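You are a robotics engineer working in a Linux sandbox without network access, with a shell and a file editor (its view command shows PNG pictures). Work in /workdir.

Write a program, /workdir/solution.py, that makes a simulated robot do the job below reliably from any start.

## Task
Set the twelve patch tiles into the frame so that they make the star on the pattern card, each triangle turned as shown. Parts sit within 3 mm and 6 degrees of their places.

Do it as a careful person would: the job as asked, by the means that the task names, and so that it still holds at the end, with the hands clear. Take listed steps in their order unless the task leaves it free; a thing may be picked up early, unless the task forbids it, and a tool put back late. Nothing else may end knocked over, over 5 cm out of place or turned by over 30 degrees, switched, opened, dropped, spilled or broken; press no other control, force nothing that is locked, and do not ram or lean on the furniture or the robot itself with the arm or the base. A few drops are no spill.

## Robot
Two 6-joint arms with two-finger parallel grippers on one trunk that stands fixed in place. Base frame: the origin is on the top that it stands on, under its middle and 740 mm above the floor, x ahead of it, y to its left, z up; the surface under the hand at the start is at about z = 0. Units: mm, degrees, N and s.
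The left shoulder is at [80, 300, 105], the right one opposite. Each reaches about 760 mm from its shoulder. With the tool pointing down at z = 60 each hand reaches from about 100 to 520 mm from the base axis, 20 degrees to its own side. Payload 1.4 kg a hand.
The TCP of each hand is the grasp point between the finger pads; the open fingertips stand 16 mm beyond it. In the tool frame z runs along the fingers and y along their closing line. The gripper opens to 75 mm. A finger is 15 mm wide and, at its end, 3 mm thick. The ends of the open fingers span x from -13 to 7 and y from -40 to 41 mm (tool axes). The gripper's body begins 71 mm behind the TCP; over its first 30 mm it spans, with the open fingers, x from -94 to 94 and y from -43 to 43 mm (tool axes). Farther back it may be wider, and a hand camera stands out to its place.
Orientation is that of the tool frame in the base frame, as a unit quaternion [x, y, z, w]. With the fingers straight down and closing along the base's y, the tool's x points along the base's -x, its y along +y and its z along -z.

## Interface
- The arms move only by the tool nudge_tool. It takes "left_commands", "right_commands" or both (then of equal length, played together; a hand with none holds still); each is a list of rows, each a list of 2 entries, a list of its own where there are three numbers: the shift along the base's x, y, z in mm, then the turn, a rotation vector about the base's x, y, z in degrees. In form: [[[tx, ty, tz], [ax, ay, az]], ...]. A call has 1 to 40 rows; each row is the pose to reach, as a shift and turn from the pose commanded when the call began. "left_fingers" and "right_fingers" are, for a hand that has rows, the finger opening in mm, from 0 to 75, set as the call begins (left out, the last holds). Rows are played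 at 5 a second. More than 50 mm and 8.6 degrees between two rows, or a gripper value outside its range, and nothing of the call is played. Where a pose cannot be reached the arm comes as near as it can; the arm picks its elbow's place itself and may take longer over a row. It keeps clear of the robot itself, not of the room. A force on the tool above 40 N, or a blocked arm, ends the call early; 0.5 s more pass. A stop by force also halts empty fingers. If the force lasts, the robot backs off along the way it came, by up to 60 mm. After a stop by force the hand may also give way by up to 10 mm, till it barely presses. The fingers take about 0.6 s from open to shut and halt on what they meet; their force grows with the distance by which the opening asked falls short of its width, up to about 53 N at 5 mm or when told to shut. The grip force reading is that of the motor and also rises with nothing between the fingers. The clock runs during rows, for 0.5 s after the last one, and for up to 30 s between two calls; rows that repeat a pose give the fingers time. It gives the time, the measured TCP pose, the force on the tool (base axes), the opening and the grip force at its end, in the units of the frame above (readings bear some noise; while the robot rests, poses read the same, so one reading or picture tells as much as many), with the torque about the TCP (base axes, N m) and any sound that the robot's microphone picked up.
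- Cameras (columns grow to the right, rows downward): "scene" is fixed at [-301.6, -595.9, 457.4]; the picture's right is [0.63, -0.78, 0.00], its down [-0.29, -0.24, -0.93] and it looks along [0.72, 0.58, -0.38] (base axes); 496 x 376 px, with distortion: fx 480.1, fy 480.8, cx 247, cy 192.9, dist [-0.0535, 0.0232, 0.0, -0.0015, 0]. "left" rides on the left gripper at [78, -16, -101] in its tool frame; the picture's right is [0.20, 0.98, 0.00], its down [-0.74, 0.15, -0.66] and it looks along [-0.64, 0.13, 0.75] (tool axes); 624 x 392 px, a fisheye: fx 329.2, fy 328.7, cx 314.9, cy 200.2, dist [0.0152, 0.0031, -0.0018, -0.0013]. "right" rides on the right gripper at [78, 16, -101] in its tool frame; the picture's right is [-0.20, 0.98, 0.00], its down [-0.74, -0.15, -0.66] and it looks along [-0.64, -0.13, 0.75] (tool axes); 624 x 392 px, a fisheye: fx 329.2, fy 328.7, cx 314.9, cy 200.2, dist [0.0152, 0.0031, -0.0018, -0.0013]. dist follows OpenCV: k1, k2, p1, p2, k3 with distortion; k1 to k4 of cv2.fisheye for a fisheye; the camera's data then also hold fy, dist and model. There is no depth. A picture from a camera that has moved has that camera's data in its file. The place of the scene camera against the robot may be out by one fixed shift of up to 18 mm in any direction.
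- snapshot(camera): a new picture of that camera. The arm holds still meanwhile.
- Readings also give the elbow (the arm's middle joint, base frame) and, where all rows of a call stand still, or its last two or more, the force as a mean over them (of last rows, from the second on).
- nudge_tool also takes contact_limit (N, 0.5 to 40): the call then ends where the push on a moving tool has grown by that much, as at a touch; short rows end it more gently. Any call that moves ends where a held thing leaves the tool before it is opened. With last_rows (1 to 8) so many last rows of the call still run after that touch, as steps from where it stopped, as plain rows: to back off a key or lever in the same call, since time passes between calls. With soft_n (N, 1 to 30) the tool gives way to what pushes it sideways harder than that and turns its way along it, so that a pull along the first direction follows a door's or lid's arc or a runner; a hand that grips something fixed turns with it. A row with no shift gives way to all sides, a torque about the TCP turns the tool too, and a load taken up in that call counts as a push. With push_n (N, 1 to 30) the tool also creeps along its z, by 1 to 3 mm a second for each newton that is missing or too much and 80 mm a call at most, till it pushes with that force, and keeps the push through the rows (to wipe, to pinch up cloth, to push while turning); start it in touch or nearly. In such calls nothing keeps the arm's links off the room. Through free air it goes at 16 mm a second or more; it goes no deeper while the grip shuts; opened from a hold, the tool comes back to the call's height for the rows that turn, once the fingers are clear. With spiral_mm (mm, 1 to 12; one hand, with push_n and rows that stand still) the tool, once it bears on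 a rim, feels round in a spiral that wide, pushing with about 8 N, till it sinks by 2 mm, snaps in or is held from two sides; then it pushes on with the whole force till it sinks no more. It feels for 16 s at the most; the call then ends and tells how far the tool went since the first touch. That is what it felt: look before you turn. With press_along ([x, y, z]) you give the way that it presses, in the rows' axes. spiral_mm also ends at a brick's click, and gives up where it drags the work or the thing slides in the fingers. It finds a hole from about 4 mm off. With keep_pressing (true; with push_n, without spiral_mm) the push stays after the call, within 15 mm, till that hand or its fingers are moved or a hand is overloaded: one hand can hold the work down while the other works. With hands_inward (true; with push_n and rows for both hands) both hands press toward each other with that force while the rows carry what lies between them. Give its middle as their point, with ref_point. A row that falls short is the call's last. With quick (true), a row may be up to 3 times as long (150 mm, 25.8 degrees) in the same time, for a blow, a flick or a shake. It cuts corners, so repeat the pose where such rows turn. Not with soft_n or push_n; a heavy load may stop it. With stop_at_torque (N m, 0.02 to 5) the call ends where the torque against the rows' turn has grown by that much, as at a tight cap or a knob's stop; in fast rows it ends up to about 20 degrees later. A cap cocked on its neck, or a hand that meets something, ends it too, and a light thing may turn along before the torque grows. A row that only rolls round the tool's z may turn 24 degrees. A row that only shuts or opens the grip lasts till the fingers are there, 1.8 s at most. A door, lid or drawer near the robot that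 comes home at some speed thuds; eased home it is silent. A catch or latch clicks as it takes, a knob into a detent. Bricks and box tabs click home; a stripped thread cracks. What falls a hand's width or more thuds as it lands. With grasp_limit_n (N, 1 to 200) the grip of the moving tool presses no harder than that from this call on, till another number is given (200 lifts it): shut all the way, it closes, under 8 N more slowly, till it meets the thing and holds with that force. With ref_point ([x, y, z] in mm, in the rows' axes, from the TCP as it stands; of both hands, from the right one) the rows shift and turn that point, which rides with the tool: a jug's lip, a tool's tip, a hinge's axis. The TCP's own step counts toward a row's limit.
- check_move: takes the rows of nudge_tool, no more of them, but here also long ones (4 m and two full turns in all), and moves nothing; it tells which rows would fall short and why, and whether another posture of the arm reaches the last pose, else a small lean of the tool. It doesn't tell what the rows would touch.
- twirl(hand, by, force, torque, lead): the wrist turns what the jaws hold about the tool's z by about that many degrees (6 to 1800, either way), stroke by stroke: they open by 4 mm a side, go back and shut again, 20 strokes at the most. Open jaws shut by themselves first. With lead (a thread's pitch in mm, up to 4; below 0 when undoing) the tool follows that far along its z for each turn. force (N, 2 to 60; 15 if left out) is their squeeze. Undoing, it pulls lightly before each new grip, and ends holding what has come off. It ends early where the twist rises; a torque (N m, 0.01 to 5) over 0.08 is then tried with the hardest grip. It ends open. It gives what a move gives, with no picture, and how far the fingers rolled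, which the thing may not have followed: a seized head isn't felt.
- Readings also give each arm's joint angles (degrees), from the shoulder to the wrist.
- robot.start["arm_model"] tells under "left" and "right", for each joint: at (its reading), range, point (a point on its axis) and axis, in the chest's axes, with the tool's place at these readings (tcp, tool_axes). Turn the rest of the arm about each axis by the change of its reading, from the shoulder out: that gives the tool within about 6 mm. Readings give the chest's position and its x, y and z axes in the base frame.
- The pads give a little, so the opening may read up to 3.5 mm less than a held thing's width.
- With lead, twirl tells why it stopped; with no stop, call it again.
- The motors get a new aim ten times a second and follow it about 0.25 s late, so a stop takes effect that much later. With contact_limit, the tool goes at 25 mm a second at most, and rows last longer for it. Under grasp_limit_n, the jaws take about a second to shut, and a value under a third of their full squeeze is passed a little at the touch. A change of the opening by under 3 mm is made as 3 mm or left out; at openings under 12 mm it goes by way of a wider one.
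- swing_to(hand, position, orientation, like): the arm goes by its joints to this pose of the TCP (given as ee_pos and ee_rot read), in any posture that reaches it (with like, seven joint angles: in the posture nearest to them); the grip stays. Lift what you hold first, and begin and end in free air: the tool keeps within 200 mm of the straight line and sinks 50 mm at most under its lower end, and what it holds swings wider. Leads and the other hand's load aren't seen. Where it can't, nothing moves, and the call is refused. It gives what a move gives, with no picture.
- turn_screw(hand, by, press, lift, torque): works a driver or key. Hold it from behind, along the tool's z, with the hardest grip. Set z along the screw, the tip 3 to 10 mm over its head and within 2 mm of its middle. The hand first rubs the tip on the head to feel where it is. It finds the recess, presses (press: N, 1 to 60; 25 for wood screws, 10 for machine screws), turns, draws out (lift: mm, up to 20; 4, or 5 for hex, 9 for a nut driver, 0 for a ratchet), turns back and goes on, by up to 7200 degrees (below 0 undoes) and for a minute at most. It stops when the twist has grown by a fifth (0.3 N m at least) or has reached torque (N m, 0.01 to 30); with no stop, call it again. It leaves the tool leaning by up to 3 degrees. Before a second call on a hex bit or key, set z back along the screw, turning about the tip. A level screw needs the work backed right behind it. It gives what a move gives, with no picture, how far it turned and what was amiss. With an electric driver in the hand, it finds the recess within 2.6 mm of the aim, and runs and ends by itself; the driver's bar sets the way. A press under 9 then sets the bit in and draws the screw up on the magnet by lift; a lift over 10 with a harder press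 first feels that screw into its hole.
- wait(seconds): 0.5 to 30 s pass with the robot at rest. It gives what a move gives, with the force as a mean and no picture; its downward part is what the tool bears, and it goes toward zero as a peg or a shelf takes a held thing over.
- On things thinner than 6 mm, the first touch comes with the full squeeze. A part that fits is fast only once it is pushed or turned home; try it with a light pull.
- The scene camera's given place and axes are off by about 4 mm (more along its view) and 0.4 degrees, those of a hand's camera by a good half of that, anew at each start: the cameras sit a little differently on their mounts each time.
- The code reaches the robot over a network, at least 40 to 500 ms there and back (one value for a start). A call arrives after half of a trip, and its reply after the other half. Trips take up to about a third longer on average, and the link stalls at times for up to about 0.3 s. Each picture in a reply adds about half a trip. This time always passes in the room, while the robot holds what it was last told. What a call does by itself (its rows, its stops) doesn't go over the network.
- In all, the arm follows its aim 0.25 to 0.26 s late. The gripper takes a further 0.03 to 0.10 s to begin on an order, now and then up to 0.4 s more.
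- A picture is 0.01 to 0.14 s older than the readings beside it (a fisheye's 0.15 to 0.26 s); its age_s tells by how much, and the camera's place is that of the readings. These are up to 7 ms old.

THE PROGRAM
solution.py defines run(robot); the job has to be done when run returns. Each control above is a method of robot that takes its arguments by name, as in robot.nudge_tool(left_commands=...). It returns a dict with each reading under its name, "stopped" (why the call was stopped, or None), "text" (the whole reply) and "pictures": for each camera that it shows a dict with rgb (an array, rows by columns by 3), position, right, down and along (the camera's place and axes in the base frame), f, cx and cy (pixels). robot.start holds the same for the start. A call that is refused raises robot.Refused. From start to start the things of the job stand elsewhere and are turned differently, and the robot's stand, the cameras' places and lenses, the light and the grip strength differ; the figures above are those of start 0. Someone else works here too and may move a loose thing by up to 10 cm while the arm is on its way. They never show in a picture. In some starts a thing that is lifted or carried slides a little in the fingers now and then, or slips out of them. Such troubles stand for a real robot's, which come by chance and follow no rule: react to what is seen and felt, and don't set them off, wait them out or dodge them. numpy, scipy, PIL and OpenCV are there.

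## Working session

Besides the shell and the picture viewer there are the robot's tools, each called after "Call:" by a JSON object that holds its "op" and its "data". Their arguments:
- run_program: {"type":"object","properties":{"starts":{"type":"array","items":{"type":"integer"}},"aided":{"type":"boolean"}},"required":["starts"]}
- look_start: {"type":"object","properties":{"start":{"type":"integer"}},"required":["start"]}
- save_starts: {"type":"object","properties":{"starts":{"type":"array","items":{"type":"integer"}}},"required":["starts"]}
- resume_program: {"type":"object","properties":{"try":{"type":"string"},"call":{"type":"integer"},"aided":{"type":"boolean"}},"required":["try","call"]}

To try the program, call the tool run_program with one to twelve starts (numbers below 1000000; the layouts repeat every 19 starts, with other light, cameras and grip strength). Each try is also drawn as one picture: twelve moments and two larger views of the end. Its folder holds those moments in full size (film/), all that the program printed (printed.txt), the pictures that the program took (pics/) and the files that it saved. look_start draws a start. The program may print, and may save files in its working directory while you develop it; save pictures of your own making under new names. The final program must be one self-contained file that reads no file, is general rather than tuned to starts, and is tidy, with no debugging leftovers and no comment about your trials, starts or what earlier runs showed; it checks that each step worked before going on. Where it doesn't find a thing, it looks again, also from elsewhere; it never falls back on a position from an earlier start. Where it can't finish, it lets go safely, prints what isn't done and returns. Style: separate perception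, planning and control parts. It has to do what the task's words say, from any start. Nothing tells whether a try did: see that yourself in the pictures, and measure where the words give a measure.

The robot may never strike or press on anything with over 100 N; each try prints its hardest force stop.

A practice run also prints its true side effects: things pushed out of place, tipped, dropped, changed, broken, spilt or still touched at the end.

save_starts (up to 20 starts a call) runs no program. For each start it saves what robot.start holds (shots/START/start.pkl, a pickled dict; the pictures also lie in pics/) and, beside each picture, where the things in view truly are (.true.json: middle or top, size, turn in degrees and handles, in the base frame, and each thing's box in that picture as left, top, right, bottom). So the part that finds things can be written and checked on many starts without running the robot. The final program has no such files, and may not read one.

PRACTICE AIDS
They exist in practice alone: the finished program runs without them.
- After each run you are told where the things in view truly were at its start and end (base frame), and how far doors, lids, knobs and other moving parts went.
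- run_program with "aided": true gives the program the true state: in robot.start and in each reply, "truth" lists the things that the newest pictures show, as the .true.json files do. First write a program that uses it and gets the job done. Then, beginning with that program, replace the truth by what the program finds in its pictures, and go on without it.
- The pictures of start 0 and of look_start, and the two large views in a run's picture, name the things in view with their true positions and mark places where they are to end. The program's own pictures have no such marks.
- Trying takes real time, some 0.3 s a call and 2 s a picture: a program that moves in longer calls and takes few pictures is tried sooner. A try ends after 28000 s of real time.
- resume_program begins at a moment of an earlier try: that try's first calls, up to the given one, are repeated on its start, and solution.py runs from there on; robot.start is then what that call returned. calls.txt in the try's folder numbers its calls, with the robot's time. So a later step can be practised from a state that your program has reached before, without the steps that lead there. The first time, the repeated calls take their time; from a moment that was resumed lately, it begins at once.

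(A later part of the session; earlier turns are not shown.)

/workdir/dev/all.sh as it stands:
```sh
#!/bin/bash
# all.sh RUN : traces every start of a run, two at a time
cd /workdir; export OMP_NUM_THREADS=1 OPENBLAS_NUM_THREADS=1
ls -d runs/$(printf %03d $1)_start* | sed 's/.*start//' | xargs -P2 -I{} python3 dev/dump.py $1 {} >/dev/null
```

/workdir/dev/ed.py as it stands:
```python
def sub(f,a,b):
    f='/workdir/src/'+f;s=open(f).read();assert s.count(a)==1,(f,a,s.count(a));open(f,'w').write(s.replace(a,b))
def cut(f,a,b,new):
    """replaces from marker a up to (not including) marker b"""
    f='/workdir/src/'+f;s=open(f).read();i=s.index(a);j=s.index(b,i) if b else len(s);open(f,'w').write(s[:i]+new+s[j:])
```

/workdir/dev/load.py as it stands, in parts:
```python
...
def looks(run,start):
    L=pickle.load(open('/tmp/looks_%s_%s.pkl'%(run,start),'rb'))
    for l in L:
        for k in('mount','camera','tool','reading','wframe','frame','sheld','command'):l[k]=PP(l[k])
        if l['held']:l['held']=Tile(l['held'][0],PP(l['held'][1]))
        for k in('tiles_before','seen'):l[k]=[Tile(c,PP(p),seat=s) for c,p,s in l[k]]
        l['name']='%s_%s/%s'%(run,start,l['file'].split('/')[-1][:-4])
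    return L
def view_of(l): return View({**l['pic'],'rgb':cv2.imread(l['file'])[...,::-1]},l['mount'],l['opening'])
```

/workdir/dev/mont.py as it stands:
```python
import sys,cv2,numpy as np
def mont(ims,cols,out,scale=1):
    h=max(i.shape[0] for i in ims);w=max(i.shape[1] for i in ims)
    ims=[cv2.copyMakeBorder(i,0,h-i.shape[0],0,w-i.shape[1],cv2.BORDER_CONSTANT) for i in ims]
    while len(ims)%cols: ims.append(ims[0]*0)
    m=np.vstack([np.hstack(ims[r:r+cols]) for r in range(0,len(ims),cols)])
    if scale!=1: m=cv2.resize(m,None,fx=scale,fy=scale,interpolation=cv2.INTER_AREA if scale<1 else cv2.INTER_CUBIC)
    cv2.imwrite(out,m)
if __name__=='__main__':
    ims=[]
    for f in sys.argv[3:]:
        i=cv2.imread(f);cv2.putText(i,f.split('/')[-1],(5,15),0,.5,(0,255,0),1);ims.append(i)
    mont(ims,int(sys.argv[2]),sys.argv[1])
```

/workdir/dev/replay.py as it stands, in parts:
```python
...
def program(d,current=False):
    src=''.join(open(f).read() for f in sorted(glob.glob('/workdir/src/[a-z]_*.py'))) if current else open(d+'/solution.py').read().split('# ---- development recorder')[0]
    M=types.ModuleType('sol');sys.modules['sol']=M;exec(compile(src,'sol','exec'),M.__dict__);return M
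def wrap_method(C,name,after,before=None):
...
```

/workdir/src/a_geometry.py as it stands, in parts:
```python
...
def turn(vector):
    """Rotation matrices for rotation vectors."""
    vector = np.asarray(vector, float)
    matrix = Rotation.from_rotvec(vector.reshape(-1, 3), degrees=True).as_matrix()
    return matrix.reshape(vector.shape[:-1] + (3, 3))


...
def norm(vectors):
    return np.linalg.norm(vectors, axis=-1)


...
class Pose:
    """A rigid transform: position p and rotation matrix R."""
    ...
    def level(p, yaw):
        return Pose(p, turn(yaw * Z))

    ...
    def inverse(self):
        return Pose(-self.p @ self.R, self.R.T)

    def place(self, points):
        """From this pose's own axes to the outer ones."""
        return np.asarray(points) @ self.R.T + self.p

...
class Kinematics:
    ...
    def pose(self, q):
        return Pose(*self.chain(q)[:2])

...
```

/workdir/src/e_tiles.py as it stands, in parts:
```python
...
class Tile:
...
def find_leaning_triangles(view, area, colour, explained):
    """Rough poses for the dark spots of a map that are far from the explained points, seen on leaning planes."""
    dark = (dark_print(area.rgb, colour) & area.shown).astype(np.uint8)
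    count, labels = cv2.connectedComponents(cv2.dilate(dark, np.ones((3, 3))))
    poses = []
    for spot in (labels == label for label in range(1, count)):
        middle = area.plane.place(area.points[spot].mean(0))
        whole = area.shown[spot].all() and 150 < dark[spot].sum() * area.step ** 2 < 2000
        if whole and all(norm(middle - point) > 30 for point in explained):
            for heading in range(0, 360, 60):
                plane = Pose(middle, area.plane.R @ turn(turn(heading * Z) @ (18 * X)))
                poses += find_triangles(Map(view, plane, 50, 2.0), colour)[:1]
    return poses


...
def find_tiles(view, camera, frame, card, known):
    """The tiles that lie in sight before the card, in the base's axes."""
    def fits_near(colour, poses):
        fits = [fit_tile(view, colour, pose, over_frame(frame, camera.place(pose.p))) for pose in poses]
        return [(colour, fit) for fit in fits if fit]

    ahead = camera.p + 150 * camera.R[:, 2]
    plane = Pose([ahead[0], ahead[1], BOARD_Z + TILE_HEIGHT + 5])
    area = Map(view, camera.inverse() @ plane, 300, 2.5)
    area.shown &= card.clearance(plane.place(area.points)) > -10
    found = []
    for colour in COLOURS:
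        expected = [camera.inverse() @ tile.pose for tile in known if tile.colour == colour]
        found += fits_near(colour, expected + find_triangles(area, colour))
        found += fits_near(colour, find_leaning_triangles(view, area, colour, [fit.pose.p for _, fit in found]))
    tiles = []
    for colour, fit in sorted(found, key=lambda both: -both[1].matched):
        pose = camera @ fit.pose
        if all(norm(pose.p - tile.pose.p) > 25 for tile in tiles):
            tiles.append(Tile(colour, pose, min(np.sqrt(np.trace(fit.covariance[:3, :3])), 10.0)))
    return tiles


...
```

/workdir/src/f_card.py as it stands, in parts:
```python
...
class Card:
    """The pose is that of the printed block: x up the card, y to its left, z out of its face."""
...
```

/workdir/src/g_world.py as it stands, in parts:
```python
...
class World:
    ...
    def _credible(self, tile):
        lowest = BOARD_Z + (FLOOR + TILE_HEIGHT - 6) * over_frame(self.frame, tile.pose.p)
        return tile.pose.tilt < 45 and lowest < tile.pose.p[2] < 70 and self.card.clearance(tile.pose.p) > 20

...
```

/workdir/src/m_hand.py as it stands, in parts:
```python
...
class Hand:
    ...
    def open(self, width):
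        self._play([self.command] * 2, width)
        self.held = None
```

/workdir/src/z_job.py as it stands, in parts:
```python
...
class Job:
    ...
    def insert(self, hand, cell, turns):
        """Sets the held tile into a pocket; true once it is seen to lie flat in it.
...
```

```bash
cd /workdir; sed -i "s/exec(compile(src,'sol','exec'),M.__dict__);return M/exec(compile(src,'sol','exec'),M.__dict__);M.REC=types.SimpleNamespace(log=[]);return M/" dev/replay.py; dev/all.sh 14; for s in 3 0 5 8; do echo == $s; grep -v ' look \|shut\|pick True\|insert True\|find_frame True\|read_card' /tmp/trace_14_$s.txt | cut -c1-110; done
```

```text
== 3
   6   survey
  21   survey
  26 MOVE right blue [ 242.3 -392.4   26.9] yaw 111 tilt 0.3 None -> (3, 1) 2 pitch 0
  36   insert False
  40 MOVE right blue [ 371.5 -115.7   45. ] yaw 177 tilt 0.4 None -> (3, 1) 2 pitch 0
  56 MOVE right blue [ 444.6 -402.    28.4] yaw -48 tilt 0.8 None -> (3, 2) 1 pitch 10
  73 MOVE right blue [ 357.5 -451.8   27.2] yaw -155 tilt 0.3 None -> (2, 0) 0 pitch 0
  90   cannot follow
  91 MOVE right red [ 443.7 -256.8   27. ] yaw -66 tilt 0.3 None -> (2, 1) 2 pitch 0
 100   insert False
 104 MOVE right red [293.6 -84.2  43.1] yaw -171 tilt 1.0 None -> (2, 1) 2 pitch 0
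 121 MOVE right blue [ 312.4 -357.9   26.3] yaw -26 tilt 0.3 None -> (1, 0) 1 pitch 0
 137 MOVE right red [ 178.1 -240.7   26.6] yaw 81 tilt 0.2 None -> (1, 1) 1 pitch 15
 150   travel failed [ 282.7 -102.4   93.5]
 163 MOVE left blue [396.6 116.4  28. ] yaw -1 tilt 3.0 None -> (2, 3) 3 pitch 10
 179 MOVE left red [463.  295.   24.4] yaw -102 tilt 0.9 None -> (2, 2) 3 pitch 10
 195 MOVE left blue [212.9 158.2  27.1] yaw 133 tilt 0.5 None -> (1, 3) 2 pitch 0
 211 MOVE left red [383.4 233.4  26.8] yaw 74 tilt 0.2 None -> (1, 2) 0 pitch 0
 220   insert False
 223   survey
 227   survey
 228 MOVE left red [281.3  67.1  22.7] yaw 4 tilt 13.4 None -> (1, 2) 0 pitch 25
 230   sight_tile False
 230   pick False
 231 MOVE left red [281.3  67.1  22.7] yaw 4 tilt 13.4 None -> (1, 2) 0 pitch 25
 233   sight_tile False
 233   pick False
 234 MOVE left red [281.3  67.1  22.7] yaw 4 tilt 13.4 None -> (1, 2) 0 pitch 18
 253 MOVE left blue [300.5 291.   24.6] yaw -123 tilt 1.1 None -> (0, 2) 0 pitch 0
 262   insert False
 265   survey
 289   survey
 293 MOVE right blue [167.9 -19.3  30. ] yaw 7 tilt 29.7 None -> (0, 1) 3 pitch 10
 295   sight_tile False
 295   pick False
 296 MOVE right blue [167.9 -19.3  30. ] yaw 7 tilt 29.7 None -> (0, 1) 3 pitch 18
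 298   sight_tile False
 298   pick False
 299 MOVE right blue [167.9 -19.3  30. ] yaw 7 tilt 29.7 None -> (0, 1) 3 pitch 25
 301   sight_tile False
 301   pick False
 301   survey
 303   survey
 304 MOVE right blue [169.  -19.   28.6] yaw 7 tilt 31.5 None -> (0, 1) 3 pitch 10
 306   sight_tile False
 306   pick False
 307 MOVE right blue [169.  -19.   28.6] yaw 7 tilt 31.5 None -> (0, 1) 3 pitch 0
 309   sight_tile False
 309   pick False
 310 MOVE right blue [169.  -19.   28.6] yaw 7 tilt 31.5 None -> (0, 1) 3 pitch 18
 312   sight_tile False
 312   pick False
 313 MOVE right blue [169.  -19.   28.6] yaw 7 tilt 31.5 None -> (0, 1) 3 pitch 25
 315   sight_tile False
 315   pick False
 316 MOVE right blue [169.  -19.   28.6] yaw 7 tilt 31.5 None -> (0, 1) 3 pitch 15
 318   sight_tile False
 318   pick False
 319 MOVE right blue [169.  -19.   28.6] yaw 7 tilt 31.5 None -> (0, 1) 3 pitch 0
 321   sight_tile False
 321   pick False
 323 MOVE left blue [169.  -19.   28.6] yaw 7 tilt 31.5 None -> (0, 2) 0 pitch 10
 325   sight_tile False
 325   pick False
 326 MOVE left blue [169.  -19.   28.6] yaw 7 tilt 31.5 None -> (0, 2) 0 pitch 18
 328   sight_tile False
 328   pick False
 329 MOVE left blue [169.  -19.   28.6] yaw 7 tilt 31.5 None -> (0, 2) 0 pitch 25
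 331   sight_tile False
 331   pick False
 333 MOVE right blue [169.  -19.   28.6] yaw 7 tilt 31.5 None -> (0, 1) 3 pitch 15
 335   sight_tile False
 335   pick False
 336   cannot follow
 337 MOVE right blue [169.  -19.   28.6] yaw 7 tilt 31.5 None -> (0, 1) 3 pitch 25
 342   close_on False
 345   pick False
 346 MOVE right blue [175.7 -11.1  26.7] yaw 22 tilt 30.7 None -> (0, 1) 3 pitch 25
 348   sight_tile False
 348   pick False
 348   survey
 350   survey
 351 MOVE right blue [167.  -20.4  32.3] yaw 8 tilt 28.9 None -> (0, 1) 3 pitch 25
 356   sight_tile False
 359   travel failed [ 231.3 -151.8   95.5]
 373 MOVE right blue [ 212.8 -105.4   43.2] yaw -81 tilt 7.8 None -> (0, 1) 3 pitch 0
 392 MOVE left blue [217.7 263.9  27.8] yaw 172 tilt 1.2 None -> (0, 2) 0 pitch 0
 422   inspect True
== 0
   8   survey
  23   survey
  30 MOVE right blue [ 477.  -244.6   26.7] yaw 15 tilt 0.3 None -> (2, 0) 0 pitch 10
  48 MOVE right red [ 503.7 -315.9   25. ] yaw 101 tilt 0.3 None -> (2, 1) 2 pitch 10
  65 MOVE right blue [ 386.6 -345.    27.9] yaw -78 tilt 1.6 None -> (1, 0) 1 pitch 0
  74   insert False
  79 MOVE left blue [324.6 -29.4  44.3] yaw 93 tilt 0.3 None -> (3, 2) 1 pitch 10
  88   insert False
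  92 MOVE left blue [419.7  67.3  44. ] yaw 72 tilt 0.3 None -> (2, 3) 3 pitch 0
 110 MOVE left blue [404.3 394.7  27.2] yaw 89 tilt 0.9 None -> (3, 2) 1 pitch 10
 128 MOVE left blue [292.4 415.7  28.7] yaw 149 tilt 1.2 None -> (3, 1) 2 pitch 10
 145 MOVE left red [284.1 338.6  27.5] yaw -45 tilt 0.2 None -> (2, 2) 3 pitch 0
 154   insert False
 158 MOVE left red [325.8  43.1  47.8] yaw -71 tilt 16.9 None -> (2, 2) 3 pitch 0
 167   insert False
 171 MOVE left red [321.5 144.8  43.4] yaw -70 tilt 0.5 None -> (2, 2) 3 pitch 0
 180   insert False
 184 MOVE left red [323.9 152.1  44.1] yaw -112 tilt 0.4 None -> (2, 2) 3 pitch 0
 200 MOVE left blue [335.1 240.4  27.8] yaw -2 tilt 0.5 None -> (1, 3) 2 pitch 0
 209   insert False
 213 MOVE left blue [311.6 139.5  44. ] yaw -172 tilt 6.1 None -> (1, 3) 2 pitch 0
 229 MOVE left red [262.1 212.2  27.2] yaw 5 tilt 0.1 None -> (1, 2) 0 pitch 0
 245 MOVE left blue [452.9 240.1  27.5] yaw -21 tilt 0.2 None -> (0, 2) 0 pitch 0
 262 MOVE right blue [ 308.1 -319.    26.4] yaw 100 tilt 0.7 None -> (1, 0) 1 pitch 0
 278 MOVE right red [ 434.1 -158.5   25.9] yaw 98 tilt 0.5 None -> (1, 1) 1 pitch 0
 297 MOVE right blue [ 208.8 -307.6   27.5] yaw -1 tilt 0.3 None -> (0, 1) 3 pitch 0
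 327   inspect True
== 5
   6   survey
  21   survey
  26 MOVE right blue [ 243.5 -283.3   26.4] yaw 143 tilt 3.5 None -> (3, 1) 2 pitch 0
  35   insert False
  39 MOVE right blue [ 414.4 -101.2   43.8] yaw -159 tilt 1.2 None -> (2, 0) 0 pitch 0
  58 MOVE right blue [ 227.8 -421.7   26.7] yaw 120 tilt 1.4 None -> (3, 1) 2 pitch 0
  77 MOVE right blue [ 496.3 -392.8   25.3] yaw 56 tilt 0.4 None -> (3, 2) 1 pitch 10
  86   insert False
  90 MOVE right blue [417.1 -31.8  43.5] yaw 78 tilt 1.4 None -> (3, 2) 1 pitch 10
 106 MOVE right red [ 364.1 -332.5   26.1] yaw -165 tilt 0.2 None -> (2, 1) 2 pitch 0
 116   insert False
 120 MOVE right red [ 322.8 -175.4   44.7] yaw -162 tilt 12.5 None -> (2, 1) 2 pitch 0
 136 MOVE right blue [ 388.2 -448.8   27.2] yaw -110 tilt 0.6 None -> (1, 0) 1 pitch 0
 145   insert False
 149 MOVE right blue [ 296.5 -137.7   48.7] yaw 114 tilt 18.7 None -> (1, 0) 1 pitch 10
 165 MOVE right red [ 477.3 -262.6   26.7] yaw -151 tilt 0.5 None -> (1, 1) 1 pitch 0
 175   insert False
 179 MOVE right red [333.9 -81.   49.1] yaw 95 tilt 8.0 None -> (1, 1) 1 pitch 0
 189   insert False
 193 MOVE right red [316.1 -82.4  43.8] yaw 104 tilt 0.8 None -> (1, 1) 1 pitch 0
 210 MOVE left blue [268.2 210.4  26.1] yaw 5 tilt 3.8 None -> (2, 3) 3 pitch 0
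 227 MOVE left red [380.6 228.5  27. ] yaw -158 tilt 1.7 None -> (2, 2) 3 pitch 10
 244 MOVE left blue [250.8 120.4  26.6] yaw 88 tilt 0.8 None -> (1, 3) 2 pitch 0
 261 MOVE left red [262.9 290.7  26.4] yaw -147 tilt 0.6 None -> (1, 2) 0 pitch 25
 278 MOVE left blue [450.  102.   26.2] yaw 86 tilt 0.7 None -> (0, 2) 0 pitch 0
 298 MOVE left blue [315.2 108.6  26.6] yaw 112 tilt 1.2 None -> (0, 1) 3 pitch 0
 331   inspect True
== 8
   6   survey
  21   survey
  28 MOVE right blue [ 488.1 -356.8   26.6] yaw 133 tilt 0.3 None -> (3, 1) 2 pitch 10
  49 MOVE right blue [ 320.4 -229.    26.9] yaw 20 tilt 0.7 None -> (2, 0) 0 pitch 0
  65 MOVE right red [ 483.9 -218.5   25.6] yaw 81 tilt 0.6 None -> (2, 1) 2 pitch 10
  75   insert False
  79 MOVE right red [393.7 -89.9  55.3] yaw -169 tilt 0.3 None -> (2, 1) 2 pitch 10
  88   insert False
  92 MOVE right red [ 333.6 -125.4   43.1] yaw 162 tilt 0.3 None -> (2, 1) 2 pitch 10
 101   insert False
 105 MOVE right red [346.6 -85.3  47.8] yaw 177 tilt 17.3 None -> (2, 1) 2 pitch 10
 114   insert False
 118 MOVE right red [390.6 -42.6  42.7] yaw 169 tilt 2.4 None -> (2, 1) 2 pitch 10
 135 MOVE right blue [ 272.3 -371.9   27.7] yaw -117 tilt 0.6 None -> (1, 0) 1 pitch 0
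 151 MOVE right red [ 236.1 -280.4   26.9] yaw 25 tilt 0.1 None -> (1, 1) 1 pitch 0
 167 MOVE right blue [ 384.8 -374.5   25.6] yaw -17 tilt 0.8 None -> (0, 1) 3 pitch 0
 177   insert False
 181 MOVE right blue [253.  -86.7  55.2] yaw -95 tilt 0.4 None -> (0, 1) 3 pitch 0
 191   insert False
 195 MOVE right blue [283.8 -41.7  43.1] yaw -111 tilt 12.4 None -> (0, 1) 3 pitch 10
 212 MOVE left blue [339.9 172.3  27.3] yaw 6 tilt 0.9 None -> (3, 2) 1 pitch 10
 231 MOVE left blue [280.8 249.6  26.2] yaw -73 tilt 2.4 None -> (2, 3) 3 pitch 0
 247 MOVE left red [340.8 350.8  27.3] yaw -100 tilt 0.2 None -> (2, 2) 3 pitch 10
 265 MOVE left blue [446.2 354.4  26.7] yaw -170 tilt 1.3 None -> (1, 3) 2 pitch 0
 281 MOVE left red [259.8 326.6  26. ] yaw -80 tilt 0.6 None -> (1, 2) 0 pitch 0
 297 MOVE left blue [446.9 201.1  26.9] yaw 172 tilt 0.3 None -> (0, 2) 0 pitch 0
 328   inspect True
```

```bash
cd /workdir; python3 - <<'E'
import pickle
L=pickle.load(open('runs/014_start3/log.pkl','rb'))
for i in (223,227,230,236,265,295,298,339,341,345,348,356,358,372):
    t=L[i][2].get('truth') or []
    print(i,L[i][0],[(x['name'][:4],x['centre'],x['yaw'],x['tilt']) for x in t if 'tile' in x['name'] and x['tilt']>2])
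E
sed -n '/^ 220 /,/^ 253 /p;/^ 262 /,/^ 299 /p;/^ 337 /,/^ 380 /p' /tmp/trace_14_3.txt | cut -c1-170
```

```text
223 snapshot [('red ', [264.0, 71.0, 29.0], -177.0, 35)]
227 snapshot [('red ', [264.0, 71.0, 29.0], -177.0, 35)]
230 snapshot [('red ', [264.0, 71.0, 29.0], -177.0, 35)]
236 snapshot [('red ', [264.0, 71.0, 29.0], -177.0, 35)]
265 snapshot [('blue', [156.0, -18.0, 30.0], -180.0, 46)]
295 snapshot [('blue', [156.0, -18.0, 30.0], -180.0, 46)]
298 snapshot [('blue', [156.0, -18.0, 30.0], -180.0, 46)]
339 snapshot [('blue', [156.0, -18.0, 30.0], -180.0, 46)]
341 nudge_tool [('blue', [156.0, -18.0, 30.0], -180.0, 46)]
345 snapshot [('blue', [156.0, -18.0, 30.0], -180.0, 46)]
348 snapshot [('blue', [156.0, -18.0, 30.0], -180.0, 46)]
356 snapshot [('blue', [156.0, -18.0, 30.0], -180.0, 46)]
358 nudge_tool [('blue', [159.0, -15.0, 32.0], -171.0, 50)]
372 snapshot [('blue', [201.0, -101.0, 33.0], 97.0, 12)]
 220   insert False
 223     look l 261_left [281.7  32.6  79.9] frame True 95/110 s1.0 seen 8 known 11 open 3  F [-0.6 -1.   0.2]
 223   survey
 225     look l 264_left [141.2  74.1 113.1] frame True 251/280 s2.6 seen 6 known 11 open 3  F [ 0.5 -1.2  0.9]
 227     look l 266_left [278.3  38.9 117.5] frame True 249/273 s1.7 seen 8 known 12 open 3  F [-1.1  1.5 -0.2]
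 227   survey
 228 MOVE left red [281.3  67.1  22.7] yaw 4 tilt 13.4 None -> (1, 2) 0 pitch 25
 230     look l 269_left [282.  115.   75.7] frame True 188/207 s2.7 seen 3 known 12 open 3  F [ 2.8 -1.   0. ]
 230   sight_tile False
 230   pick False
 231 MOVE left red [281.3  67.1  22.7] yaw 4 tilt 13.4 None -> (1, 2) 0 pitch 25
 233     look l 272_left [281.8 115.8  76.8] frame True 183/202 s1.3 seen 3 known 12 open 3  F [-0.6 -0.3 -0.6]
 233   sight_tile False
 233   pick False
 234 MOVE left red [281.3  67.1  22.7] yaw 4 tilt 13.4 None -> (1, 2) 0 pitch 18
 236     look l 275_left [280.6 104.8  77.7] frame True 180/193 s1.0 seen 4 known 12 open 3  F [-2.4  1.4 -0.9]
 239     look l 279_left [281.   82.   39.7] frame True 110/111 s2.0 seen 1 known 12 open 3  F [ 0.  -0.1  1.4]
 240     shut 42.5
 241   pick True
 243     look l 283_left [276.4 -34.3  81. ] frame True 167/178 s1.7 seen 6 known 11 open 3 held[-4.6  0.5 11. ] rel[-1.7  2.7 35.3 -1.9  0.3 -0.8] F [-1.6  2.5 -1.4]
 245     look l 285_left [279.4 -36.   58.7] frame True 133/143 s1.7 seen 7 known 11 open 3 held[-4.5  0.4 11.3] rel[ 1.6  1.4 12.4  1.2 -0.4  0.5] F [-0.2 -0.1  1.1]
 247     look l 287_left [277.8 -37.3  56.1] frame True 130/138 s1.4 seen 7 known 11 open 3 held[-4.4  0.4 11. ] rel[-0.2  0.2 10.1  0.6 -0.  -0.2] F [ 1.4 -2.2  0.2]
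 249     look l 289_left [277.7 -37.5  47. ] frame True 121/125 s1.0 seen 7 known 11 open 4 held[-4.1  0.3 10.7] rel[-0.7  0.3  1.3  0.3 -0.2 -0.1] F [ 0.  -0.8  0.7]
 249   insert True
 252     look l 293_left [278.7 -38.8  73.1] frame True 136/169 s1.4 seen 8 known 12 open 2  F [ 1.1  0.1 -1.5]
 253 MOVE left blue [300.5 291.   24.6] yaw -123 tilt 1.1 None -> (0, 2) 0 pitch 0
 262   insert False
 265     look l 307_left [190.5 -13.7  77.1] frame True 148/169 s2.2 seen 2 known 11 open 2  F [-0.8  0.3  0.1]
 265   survey
 267     look l 309_left [142.2  74.4 116.4] frame True 179/229 s1.3 seen 6 known 11 open 2  F [ 2.1 -2.8  1.1]
 269     look l 312_left [278.9  38.4 114.8] frame True 240/259 s1.3 seen 6 known 11 open 2  F [-1.8  2.4 -0.6]
 271     look l 314_left [349.8  58.   96.6] frame True 268/288 s0.8 seen 2 known 11 open 2  F [-1.6  0.9 -0.2]
 273     look l 316_left [213.1 353.9  91.9] frame False 0/0 seen 1 known 11 open 2  F [1.9 1.  0.6]
 275     look l 318_left [351.8 469.2  96.2] frame False 0/0 seen 0 known 11 open 2  F [-1.3 -0.9  0.3]
 277     look l 320_left [435.5 365.6  97.2] frame False 0/0 seen 0 known 11 open 2  F [-1.9 -1.   0.1]
 279     look l 322_left [453.4 444.4  94.2] frame False 0/0 seen 0 known 11 open 2  F [1.9 0.3 0. ]
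 281     look l 325_left [288.3 216.3 112.7] frame True 57/71 s1.9 seen 0 known 11 open 2  F [ 1.7 -1.1  0.9]
 283     look l 327_left [295.6 258.1 116.2] frame True 125/131 s1.4 seen 1 known 11 open 2  F [-3.6 -0.8 -1.8]
 285     look l 329_left [344.7 251.2 114.1] frame False 0/0 seen 1 known 11 open 2  F [-2.2 -0.8 -1. ]
 287     look l 331_left [331.1 397.5 115.6] frame False 0/0 seen 0 known 11 open 2  F [-1.6 -0.9 -1.7]
 289     look l 333_left [268.6 420.1 114.6] frame False 0/0 seen 0 known 11 open 2  F [1.8 1.4 0.7]
 289   survey
 292     look r 336_right [142.8 -76.2 114.7] frame True 255/283 s1.2 seen 3 known 12 open 2  F [-0.5 -0.2  0.1]
 293 MOVE right blue [167.9 -19.3  30. ] yaw 7 tilt 29.7 None -> (0, 1) 3 pitch 10
 295     look r 340_right [148.1 -51.9  75.8] frame True 73/80 s1.1 seen 7 known 12 open 2  F [0.1 0.8 1.6]
 295   sight_tile False
 295   pick False
 296 MOVE right blue [167.9 -19.3  30. ] yaw 7 tilt 29.7 None -> (0, 1) 3 pitch 18
 298     look r 343_right [149.  -60.3  76.3] frame True 64/68 s1.1 seen 7 known 12 open 2  F [-0.3  1.2  1.1]
 298   sight_tile False
 298   pick False
 299 MOVE right blue [167.9 -19.3  30. ] yaw 7 tilt 29.7 None -> (0, 1) 3 pitch 25
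 337 MOVE right blue [169.  -19.   28.6] yaw 7 tilt 31.5 None -> (0, 1) 3 pitch 25
 339     look r 386_right [144.3 -12.8  81.5] frame True 98/107 s1.1 seen 8 known 12 open 2  F [-1.2 -2.7 -0.6]
 342     look r 389_right [165.5 -19.2  35.8] frame True 49/55 s0.6 seen 8 known 12 open 2  F [-0.1  0.6  1. ]
 342   close_on False
 345     look r 392_right [141.2 -23.2  78.8] frame True 97/109 s1.0 seen 6 known 12 open 2  F [-0.3 -0.2 -0.8]
 345   pick False
 346 MOVE right blue [175.7 -11.1  26.7] yaw 22 tilt 30.7 None -> (0, 1) 3 pitch 25
 348     look r 396_right [165.1 -63.2  78.1] frame False 24/25 seen 3 known 11 open 2  F [-0.2  2.   2.2]
 348   sight_tile False
 348   pick False
 348   survey
 350     look r 398_right [140.8 -73.6 116. ] frame True 250/280 s0.8 seen 3 known 12 open 2  F [-1.4 -1.3 -1.4]
 350   survey
 351 MOVE right blue [167.  -20.4  32.3] yaw 8 tilt 28.9 None -> (0, 1) 3 pitch 25
 353     look r 401_right [148.1 -16.5  81.7] frame True 130/135 s0.8 seen 9 known 12 open 2  F [ 0.3 -3.  -0.7]
 356     look r 404_right [165.6 -17.8  37.7] frame True 44/56 s1.7 seen 5 known 12 open 2  F [-6.2  1.6 12.2]
 356   sight_tile False
 358     shut 46.0
 359   pick True
 359   travel failed [ 231.3 -151.8   95.5]
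 361     look r 409_right [ 223.9 -102.9   83.8] frame True 188/190 s0.9 seen 3 known 11 open 2 held None rel[ 1.5  0.8 34.5 -0.  -0.6  0.1] F [-1.2 -1.4 -0.3]
 363     look r 412_right [ 222.3 -104.4   62. ] frame True 180/182 s1.6 seen 2 known 11 open 2 held None rel[-0.2 -0.8 12.8 -0.  -0.2 -0.2] F [-0.4  0.2  0.7]
 365     look r 414_right [ 222.1 -104.    59.7] frame True 176/180 s0.9 seen 2 known 11 open 3 held None rel[-0.5 -0.4 10.5 -0.2  0.4 -0.2] F [ 1.   0.9 -0.7]
 367     look r 416_right [ 222.3 -103.8   60. ] frame True 181/181 s0.5 seen 2 known 11 open 2 held None rel[-0.3 -0.2 10.8 -0.1  0.2 -0.3] F [ 0.8  0.7 -0.6]
 369     look r 418_right [ 223.9 -102.8   51.1] frame True 183/186 s1.2 seen 2 known 11 open 2 held None rel[ 1.4  0.9  1.8  0.4 -0.3  0.1] F [0.  0.2 3. ]
 369   insert True
 372     look r 421_right [ 224.5 -102.4   73.9] frame True 190/211 s0.7 seen 3 known 12 open 2  F [ 1.   0.8 -1.2]
 373 MOVE right blue [ 212.8 -105.4   43.2] yaw -81 tilt 7.8 None -> (0, 1) 3 pitch 0
 375     look r 424_right [ 208.3 -110.2   78.2] frame True 215/217 s1.0 seen 5 known 12 open 2  F [0.8 0.4 1.3]
 377     look r 426_right [ 214.1 -103.    49.7] frame True 155/155 s0.9 seen 3 known 12 open 2  F [0.2 1.  0.2]
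 378     shut 42.9
 379   pick True
 381     look r 430_right [ 214.6 -105.    78.9] frame True 250/250 s0.5 seen 4 known 11 open 2 held[-1.3 -0.1  7. ] rel[-1.2 -1.7 35.3 -0.2  0.7  0.7] F [1.9 1.5 0. ]
 383     look r 432_right [ 214.  -102.3   55. ] frame True 235/237 s0.8 seen 4 known 11 open 2 held[-1.3 -0.1  6.9] rel[-1.8  1.1 11.4  0.2 -0.2  0. ] F [ 0.6 -0.9  1.3]
 385     look r 434_right [ 214.8 -102.7   55. ] frame True 235/237 s2.0 seen 4 known 11 open 2 held[-1.2 -0.1  6.9] rel[-1.1  0.7 11.4  0.2 -0.3  0.1] F [-2.1 -0.2 -0.2]
 387     look r 436_right [ 216.7 -103.2   44.3] frame True 216/220 s1.2 seen 4 known 11 open 2 held[-1.5 -0.2  7.3] rel[ 0.6  0.   0.3 -0.3 -0.1  0.2] F [-0.8  0.   0.6]
 387   insert True
 390     look r 440_right [ 218.4 -102.8   73.9] frame True 253/268 s0.8 seen 4 known 12 open 1  F [ 1.2  2.1 -0.2]
 392 MOVE left blue [217.7 263.9  27.8] yaw 172 tilt 1.2 None -> (0, 2) 0 pitch 0
 394     look l 444_left [217.2 262.   79. ] frame False 0/0 seen 1 known 12 open 1  F [1.8 1.  0.5]
 396     look l 446_left [217.8 260.8  34.5] frame False 0/0 seen 1 known 12 open 1  F [0.3 0.  0.8]
 397     shut 42.9
 398   pick True
 400     look l 450_left [216.8 -40.8  79.4] frame True 94/98 s1.1 seen 7 known 11 open 1 held[-3.4  0.5  7. ] rel[-1.3 -0.8 35.6  0.1  0.   0. ] F [-2.3  4.1 -1.3]
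 402     look l 452_left [218.  -39.9  55.6] frame True 81/87 s1.0 seen 8 known 11 open 1 held[-3.2  0.5  6.7] rel[-0.   0.4 12.2  0.3  0.3 -0.1] F [-0.5 -0.5  0.5]
 404     look l 454_left [218.6 -39.7  43.6] frame True 52/59 s0.5 seen 7 known 11 open 1 held[-2.9  0.3  6.4] rel[ 0.6  0.9  0.6  0.3  0.2 -0.3] F [ 1.  -3.5  4.5]
 404   insert True
 407     look l 457_left [219.4 -39.   71.1] frame True 97/117 s1.3 seen 8 known 12 open 0  F [-0.4 -0.5 -1.4]
 409     look l 460_left [259.7 -29.2  95. ] frame True 140/145 s0.7 seen 9 known 12 open 0  F [ 0.8 -0.4  0.1]
 412     look r 463_right [ 256.8 -120.    94.5] frame True 153/153 s1.1 seen 8 known 12 open 0  F [-2.1 -1.1 -0.8]
 414     look r 465_right [ 345.6 -119.1   93.1] frame True 133/133 s1.4 seen 5 known 12 open 0  F [0.  0.4 2. ]
 417     look l 468_left [347.  -31.7  96.4] frame True 135/135 s0.9 seen 5 known 12 open 0  F [-3.2  2.8 -0.5]
 419     look l 470_left [268.9 -63.9  90.8] frame True 118/118 s0.9 seen 8 known 12 open 0  F [-2.8  4.2 -1.7]
 422     look r 473_right [266.9 -82.6  95.3] frame True 132/134 s0.9 seen 9 known 12 open 0  F [-0.5 -0.1  1. ]
 422   inspect True
```

```bash
cd /workdir; d=runs/014_start3/pics; python3 dev/mont.py /tmp/m.png 2 $d/261_left.png $d/266_left.png $d/269_left.png $d/307_left.png $d/336_right.png $d/340_right.png $d/386_right.png $d/389_right.png; grep -h 'left the tool' runs/*/printed.txt; grep -l 'left the tool' runs/*/printed.txt; cat dev/vt.py
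```

```text
  [call 513] stopped in row 4 (left hand): the held thing left the tool; the commanded pose is now the  []
  [call 195] stopped in row 5 (left hand): the held thing left the tool; the commanded pose is now the  []
  [call 52] stopped in row 5 (right hand): the held thing left the tool; the commanded pose is now the []
runs/008_start8/printed.txt
runs/013_start23/printed.txt
runs/013_start32/printed.txt
"""vt.py RUN/START/PIC ... : draws the tiles found now"""
import sys;sys.path.insert(0,'/workdir/dev')
from load import *
ims=[];C={}
for a in sys.argv[1:]:
    r,s,n=a.split('/');L=C.get((r,s)) or looks(r,s);C[r,s]=L
    l=[l for l in L if int(l['name'].split('/')[1].split('_')[0])==int(n)][0]
    v=view_of(l);cam=l['camera']
    if l['held']:v=v.past_tile(cam.inverse()@(l['sheld'] or l['tool']@l['held'].pose))
    im=bgr(v,1.5)
    for t in find_tiles(v,cam,l['wframe'],l['tiles_before']):
        p=cam.inverse()@t.pose;poly(im,v.project(p.place(sq(44.5))),(0,255,0),1.5);u=v.project(p.p)*1.5
        cv2.putText(im,'%.0f/%.0f/%.1f'%(t.pose.p[2],t.pose.tilt,t.doubt),(int(u[0])-30,int(u[1])),0,.45,(255,0,255),1)
        print(a,t.colour,t.pose.p,'tilt %.1f doubt %.1f'%(t.pose.tilt,t.doubt))
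    cv2.putText(im,a,(5,20),0,.6,(0,255,0),2);ims.append(im)
mont(ims,2,'/tmp/m.png')
```

View /tmp/m.png

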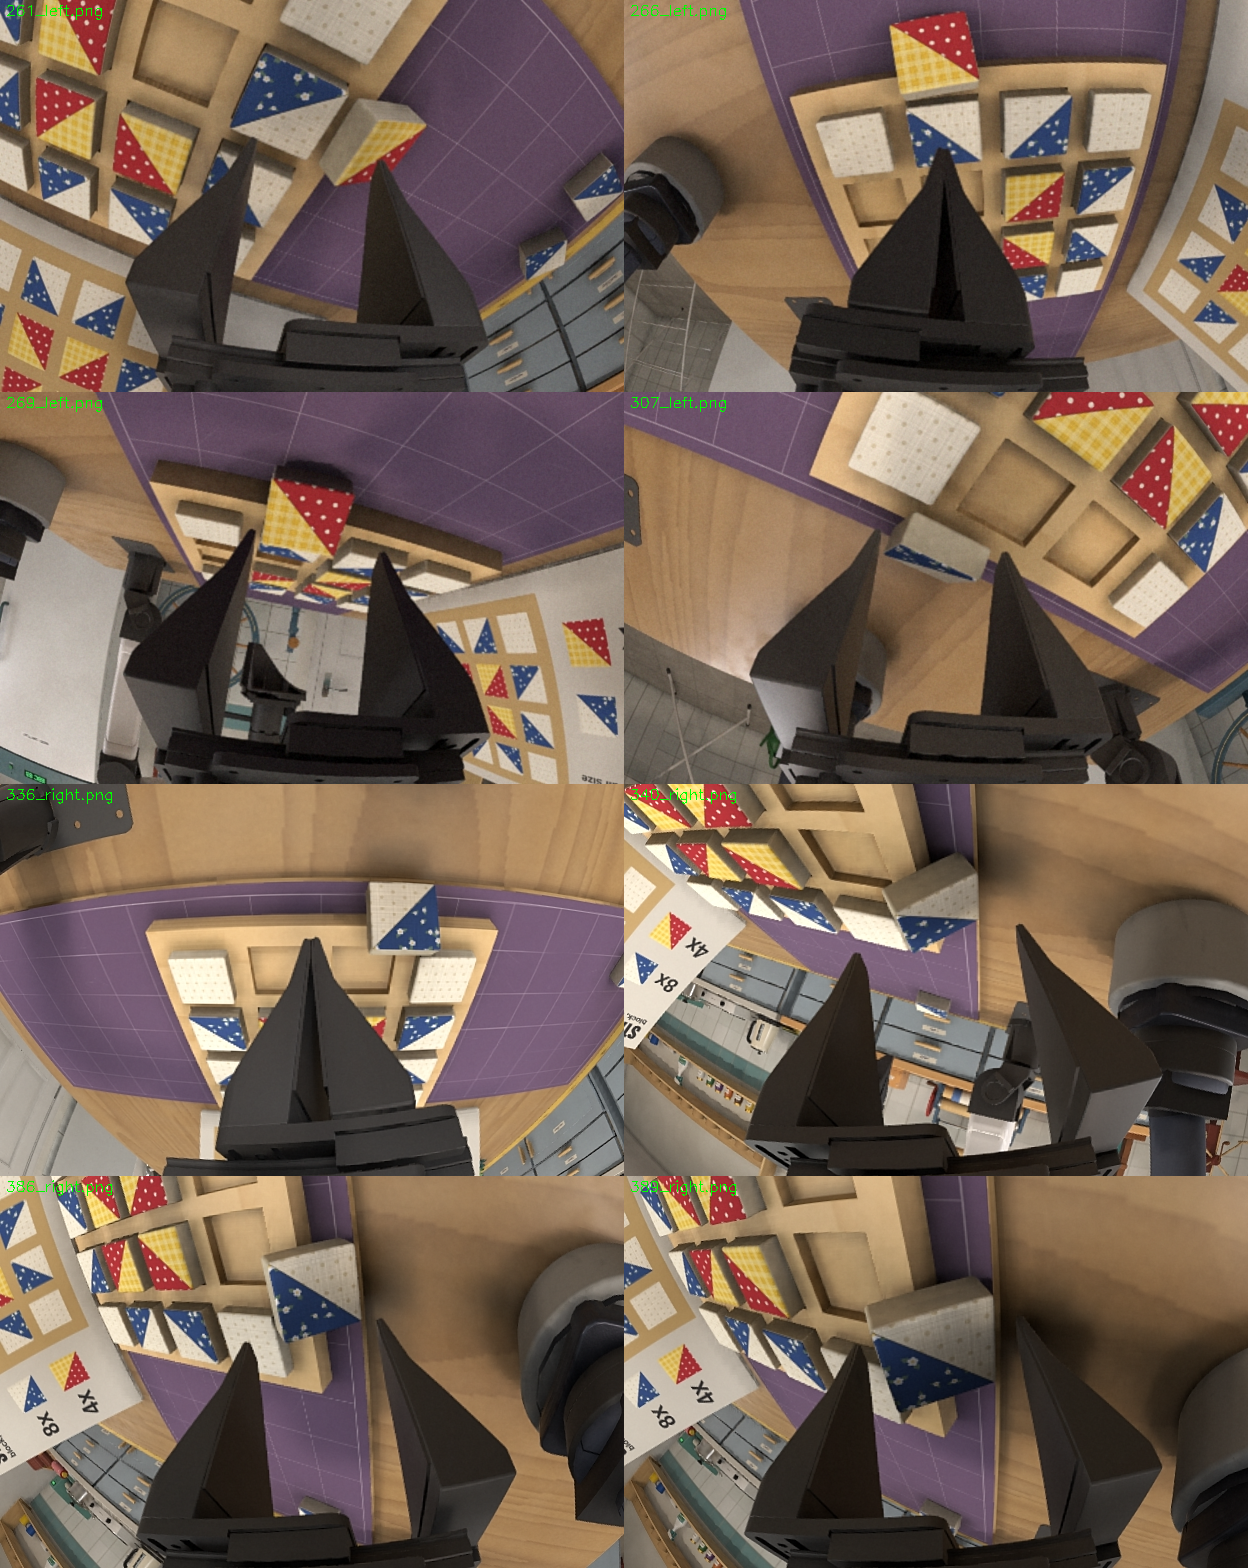

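```bash
cd /workdir; python3 - <<'E'
s=open('dev/load.py').read()
s=s.replace("        if l['held']:l['held']","        l['card']=l.get('card') and Card(Pose(*l['card']),{})\n        if l['held']:l['held']")
open('dev/load.py','w').write(s)
s=open('dev/vt.py').read().replace("l['wframe'],l['tiles_before']","l['wframe'],l['card'],l['tiles_before']");open('dev/vt.py','w').write(s)
E
cat > dev/t33.py <<'E'
"""tile fits against the truth of an aided run: t33.py RUN [known]"""
import sys,time,collections;sys.path.insert(0,'/workdir/dev')
from load import *
run=int(sys.argv[1]);known=len(sys.argv)>3;out=collections.defaultdict(list);T=0;N=0
for s in sys.argv[2].split(','):
    log=pickle.load(open('/workdir/runs/%03d_start%s/log.pkl'%(run,s),'rb'))
    F=[t for _,_,o in log for t in o.get('truth') or [] if t['name']=='patch frame'][0];FT=Pose.level([*F['centre'][:2],8],0)
    for l in looks(run,s):
        if not l['card'] or l['held']:continue
        truth=[t for t in log[l['i']][2]['truth'] if 'tile' in t['name']]
        if not any(t['tilt']>5 for t in truth) and l['i']%3:continue
        v=view_of(l);t0=time.time();found=find_tiles(v,l['camera'],l['wframe'],l['card'],l['tiles_before'] if known else []);T+=time.time()-t0;N+=1
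        for f in found:
            p=FT@l['wframe'].inverse()@f.pose;c=p.place(-9.5*Z)
            t=min(truth,key=lambda t:norm(np.array(t['centre'])-c),default=None);d=c-t['centre'] if t else c
            if norm(d)>30:out['false'].append(1);print('false',l['name'],f.colour,c,round(p.tilt));continue
            k='steep' if t['tilt']>25 else 'lean' if t['tilt']>5 else 'flat'
            out[k].append((norm(d),abs(p.tilt-t['tilt'])))
            if k=='steep':print(l['name'],f.colour,d,'tilt %.0f/%d doubt %.1f'%(p.tilt,t['tilt'],f.doubt))
for k,v in out.items():print(k,len(v),np.percentile(v,[50,90,99],axis=0).T.round(1).tolist())
print('s/picture',T/N)
E
export OMP_NUM_THREADS=1 OPENBLAS_NUM_THREADS=1; python3 dev/t33.py 14 3 > /tmp/o1 & python3 dev/t33.py 14 0,5,8 > /tmp/o2; wait; cat /tmp/o1 /tmp/o2
```

```text
14_3/266_left red [  1.46  -0.66 -15.7 ] tilt 13/35 doubt 1.4
14_3/275_left red [-0.03 -0.24 -1.56] tilt 34/35 doubt 0.9
14_3/309_left blue [ 0.58  0.33 -0.68] tilt 46/46 doubt 1.3
14_3/336_right blue [ 2.02  3.93 -8.65] tilt 30/46 doubt 1.9
14_3/348_right blue [ 3.23  4.52 -9.92] tilt 31/46 doubt 1.6
14_3/354_right blue [-1.45 23.41 -0.48] tilt 8/46 doubt 5.2
14_3/364_right blue [ 0.55  0.11 -0.83] tilt 46/46 doubt 0.8
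14_3/367_right blue [-8.05  8.62  7.9 ] tilt 2/46 doubt 2.7
14_3/371_left blue [0.29 0.26 0.01] tilt 47/46 doubt 0.7
14_3/374_left blue [0.23 0.48 0.04] tilt 47/46 doubt 0.8
14_3/378_left blue [-0.47  1.64  1.01] tilt 47/46 doubt 0.8
14_3/382_right blue [ 0.64  0.15 -0.79] tilt 47/46 doubt 0.8
14_3/386_right blue [ 0.2  -0.1  -0.04] tilt 47/46 doubt 0.8
14_3/389_right blue [  9.69  12.89 -11.87] tilt 31/46 doubt 2.5
14_3/392_right blue [ 0.54  0.08 -0.8 ] tilt 46/46 doubt 0.8
14_3/398_right blue [ 0.54  3.58 -6.45] tilt 29/46 doubt 2.7
14_3/401_right blue [  4.68   9.36 -14.05] tilt 37/46 doubt 1.3
flat 160 [[2.2, 5.6, 8.0], [0.5, 1.1, 2.1]]
steep 17 [[2.0, 18.5, 22.9], [0.8, 28.3, 42.8]]
lean 3 [[1.1, 2.2, 2.4], [3.7, 4.1, 4.2]]
s/picture 0.3284650072455406
false 14_8/213_right blue [ 254.81 -120.84   16.19] 11
false 14_8/216_right blue [ 253.1  -120.03   17.17] 13
flat 277 [[1.7, 4.2, 10.0], [0.6, 1.3, 2.9]]
lean 17 [[1.2, 7.4, 12.0], [0.8, 6.7, 12.5]]
false 2 [1.0, 1.0, 1.0]
s/picture 0.3499720229042901
```

```bash
cd /workdir; cp src/e_tiles.py /tmp/e_tiles.keep; PYTHONPATH=dev python3 - <<'E'
from ed import *
sub('e_tiles.py','''            for heading in range(0, 360, 60):
                plane = Pose(middle, area.plane.R @ turn(turn(heading * Z) @ (18 * X)))
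''','''            for heading, lean in itertools.product(range(0, 360, 60), (18, 38)):
                plane = Pose(middle, area.plane.R @ turn(turn(heading * Z) @ (lean * X)))
''')
sub('e_tiles.py','''        found += fits_near(colour, find_leaning_triangles(view, area, colour, [fit.pose.p for _, fit in found]))
''','''        level = [fit.pose.p for _, fit in found if (camera @ fit.pose).tilt < 6]
        found += fits_near(colour, find_leaning_triangles(view, area, colour, level))
''')
sub('g_world.py','tile.pose.tilt < 45','tile.pose.tilt < 60')
E
export OMP_NUM_THREADS=1 OPENBLAS_NUM_THREADS=1; python3 dev/t33.py 14 3 > /tmp/o1 & python3 dev/t33.py 14 0,5,8 > /tmp/o2; wait; cat /tmp/o1 /tmp/o2
```

```text
14_3/266_left red [ 0.38  0.61 -0.53] tilt 36/35 doubt 0.7
14_3/275_left red [-0.03 -0.24 -1.56] tilt 34/35 doubt 0.9
14_3/309_left blue [ 0.58  0.33 -0.68] tilt 46/46 doubt 1.3
14_3/336_right blue [ 2.15  4.08 -8.73] tilt 31/46 doubt 1.7
14_3/348_right blue [ 3.21  4.55 -9.89] tilt 32/46 doubt 1.6
false 14_3/354_right blue [159.35  17.46  22.48] 12
14_3/364_right blue [ 0.55  0.11 -0.83] tilt 46/46 doubt 0.8
14_3/367_right blue [-8.05  8.62  7.9 ] tilt 2/46 doubt 2.7
14_3/371_left blue [0.29 0.26 0.01] tilt 47/46 doubt 0.7
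14_3/374_left blue [0.24 0.47 0.02] tilt 47/46 doubt 0.8
14_3/378_left blue [-0.47  1.64  1.01] tilt 47/46 doubt 0.8
14_3/382_right blue [ 0.64  0.15 -0.79] tilt 47/46 doubt 0.8
14_3/386_right blue [ 0.2  -0.1  -0.04] tilt 47/46 doubt 0.8
14_3/389_right blue [  9.69  12.89 -11.87] tilt 31/46 doubt 2.5
14_3/392_right blue [ 0.54  0.08 -0.8 ] tilt 46/46 doubt 0.8
14_3/398_right blue [ 3.68  3.81 -8.99] tilt 36/46 doubt 1.5
14_3/401_right blue [ 0.3  -0.08 -0.47] tilt 46/46 doubt 0.7
flat 160 [[2.2, 5.6, 8.0], [0.5, 1.1, 2.1]]
steep 16 [[1.0, 12.8, 19.1], [0.7, 15.3, 39.4]]
false 1 [1.0, 1.0, 1.0]
lean 3 [[1.1, 2.2, 2.4], [0.9, 3.1, 3.6]]
s/picture 0.4461532272398472
false 14_8/213_right blue [ 254.81 -120.84   16.19] 11
false 14_8/216_right blue [ 253.1  -120.03   17.17] 13
flat 277 [[1.7, 4.2, 10.0], [0.6, 1.3, 2.9]]
lean 18 [[1.1, 4.3, 25.6], [0.6, 2.1, 35.6]]
false 2 [1.0, 1.0, 1.0]
s/picture 0.448073681195577
```

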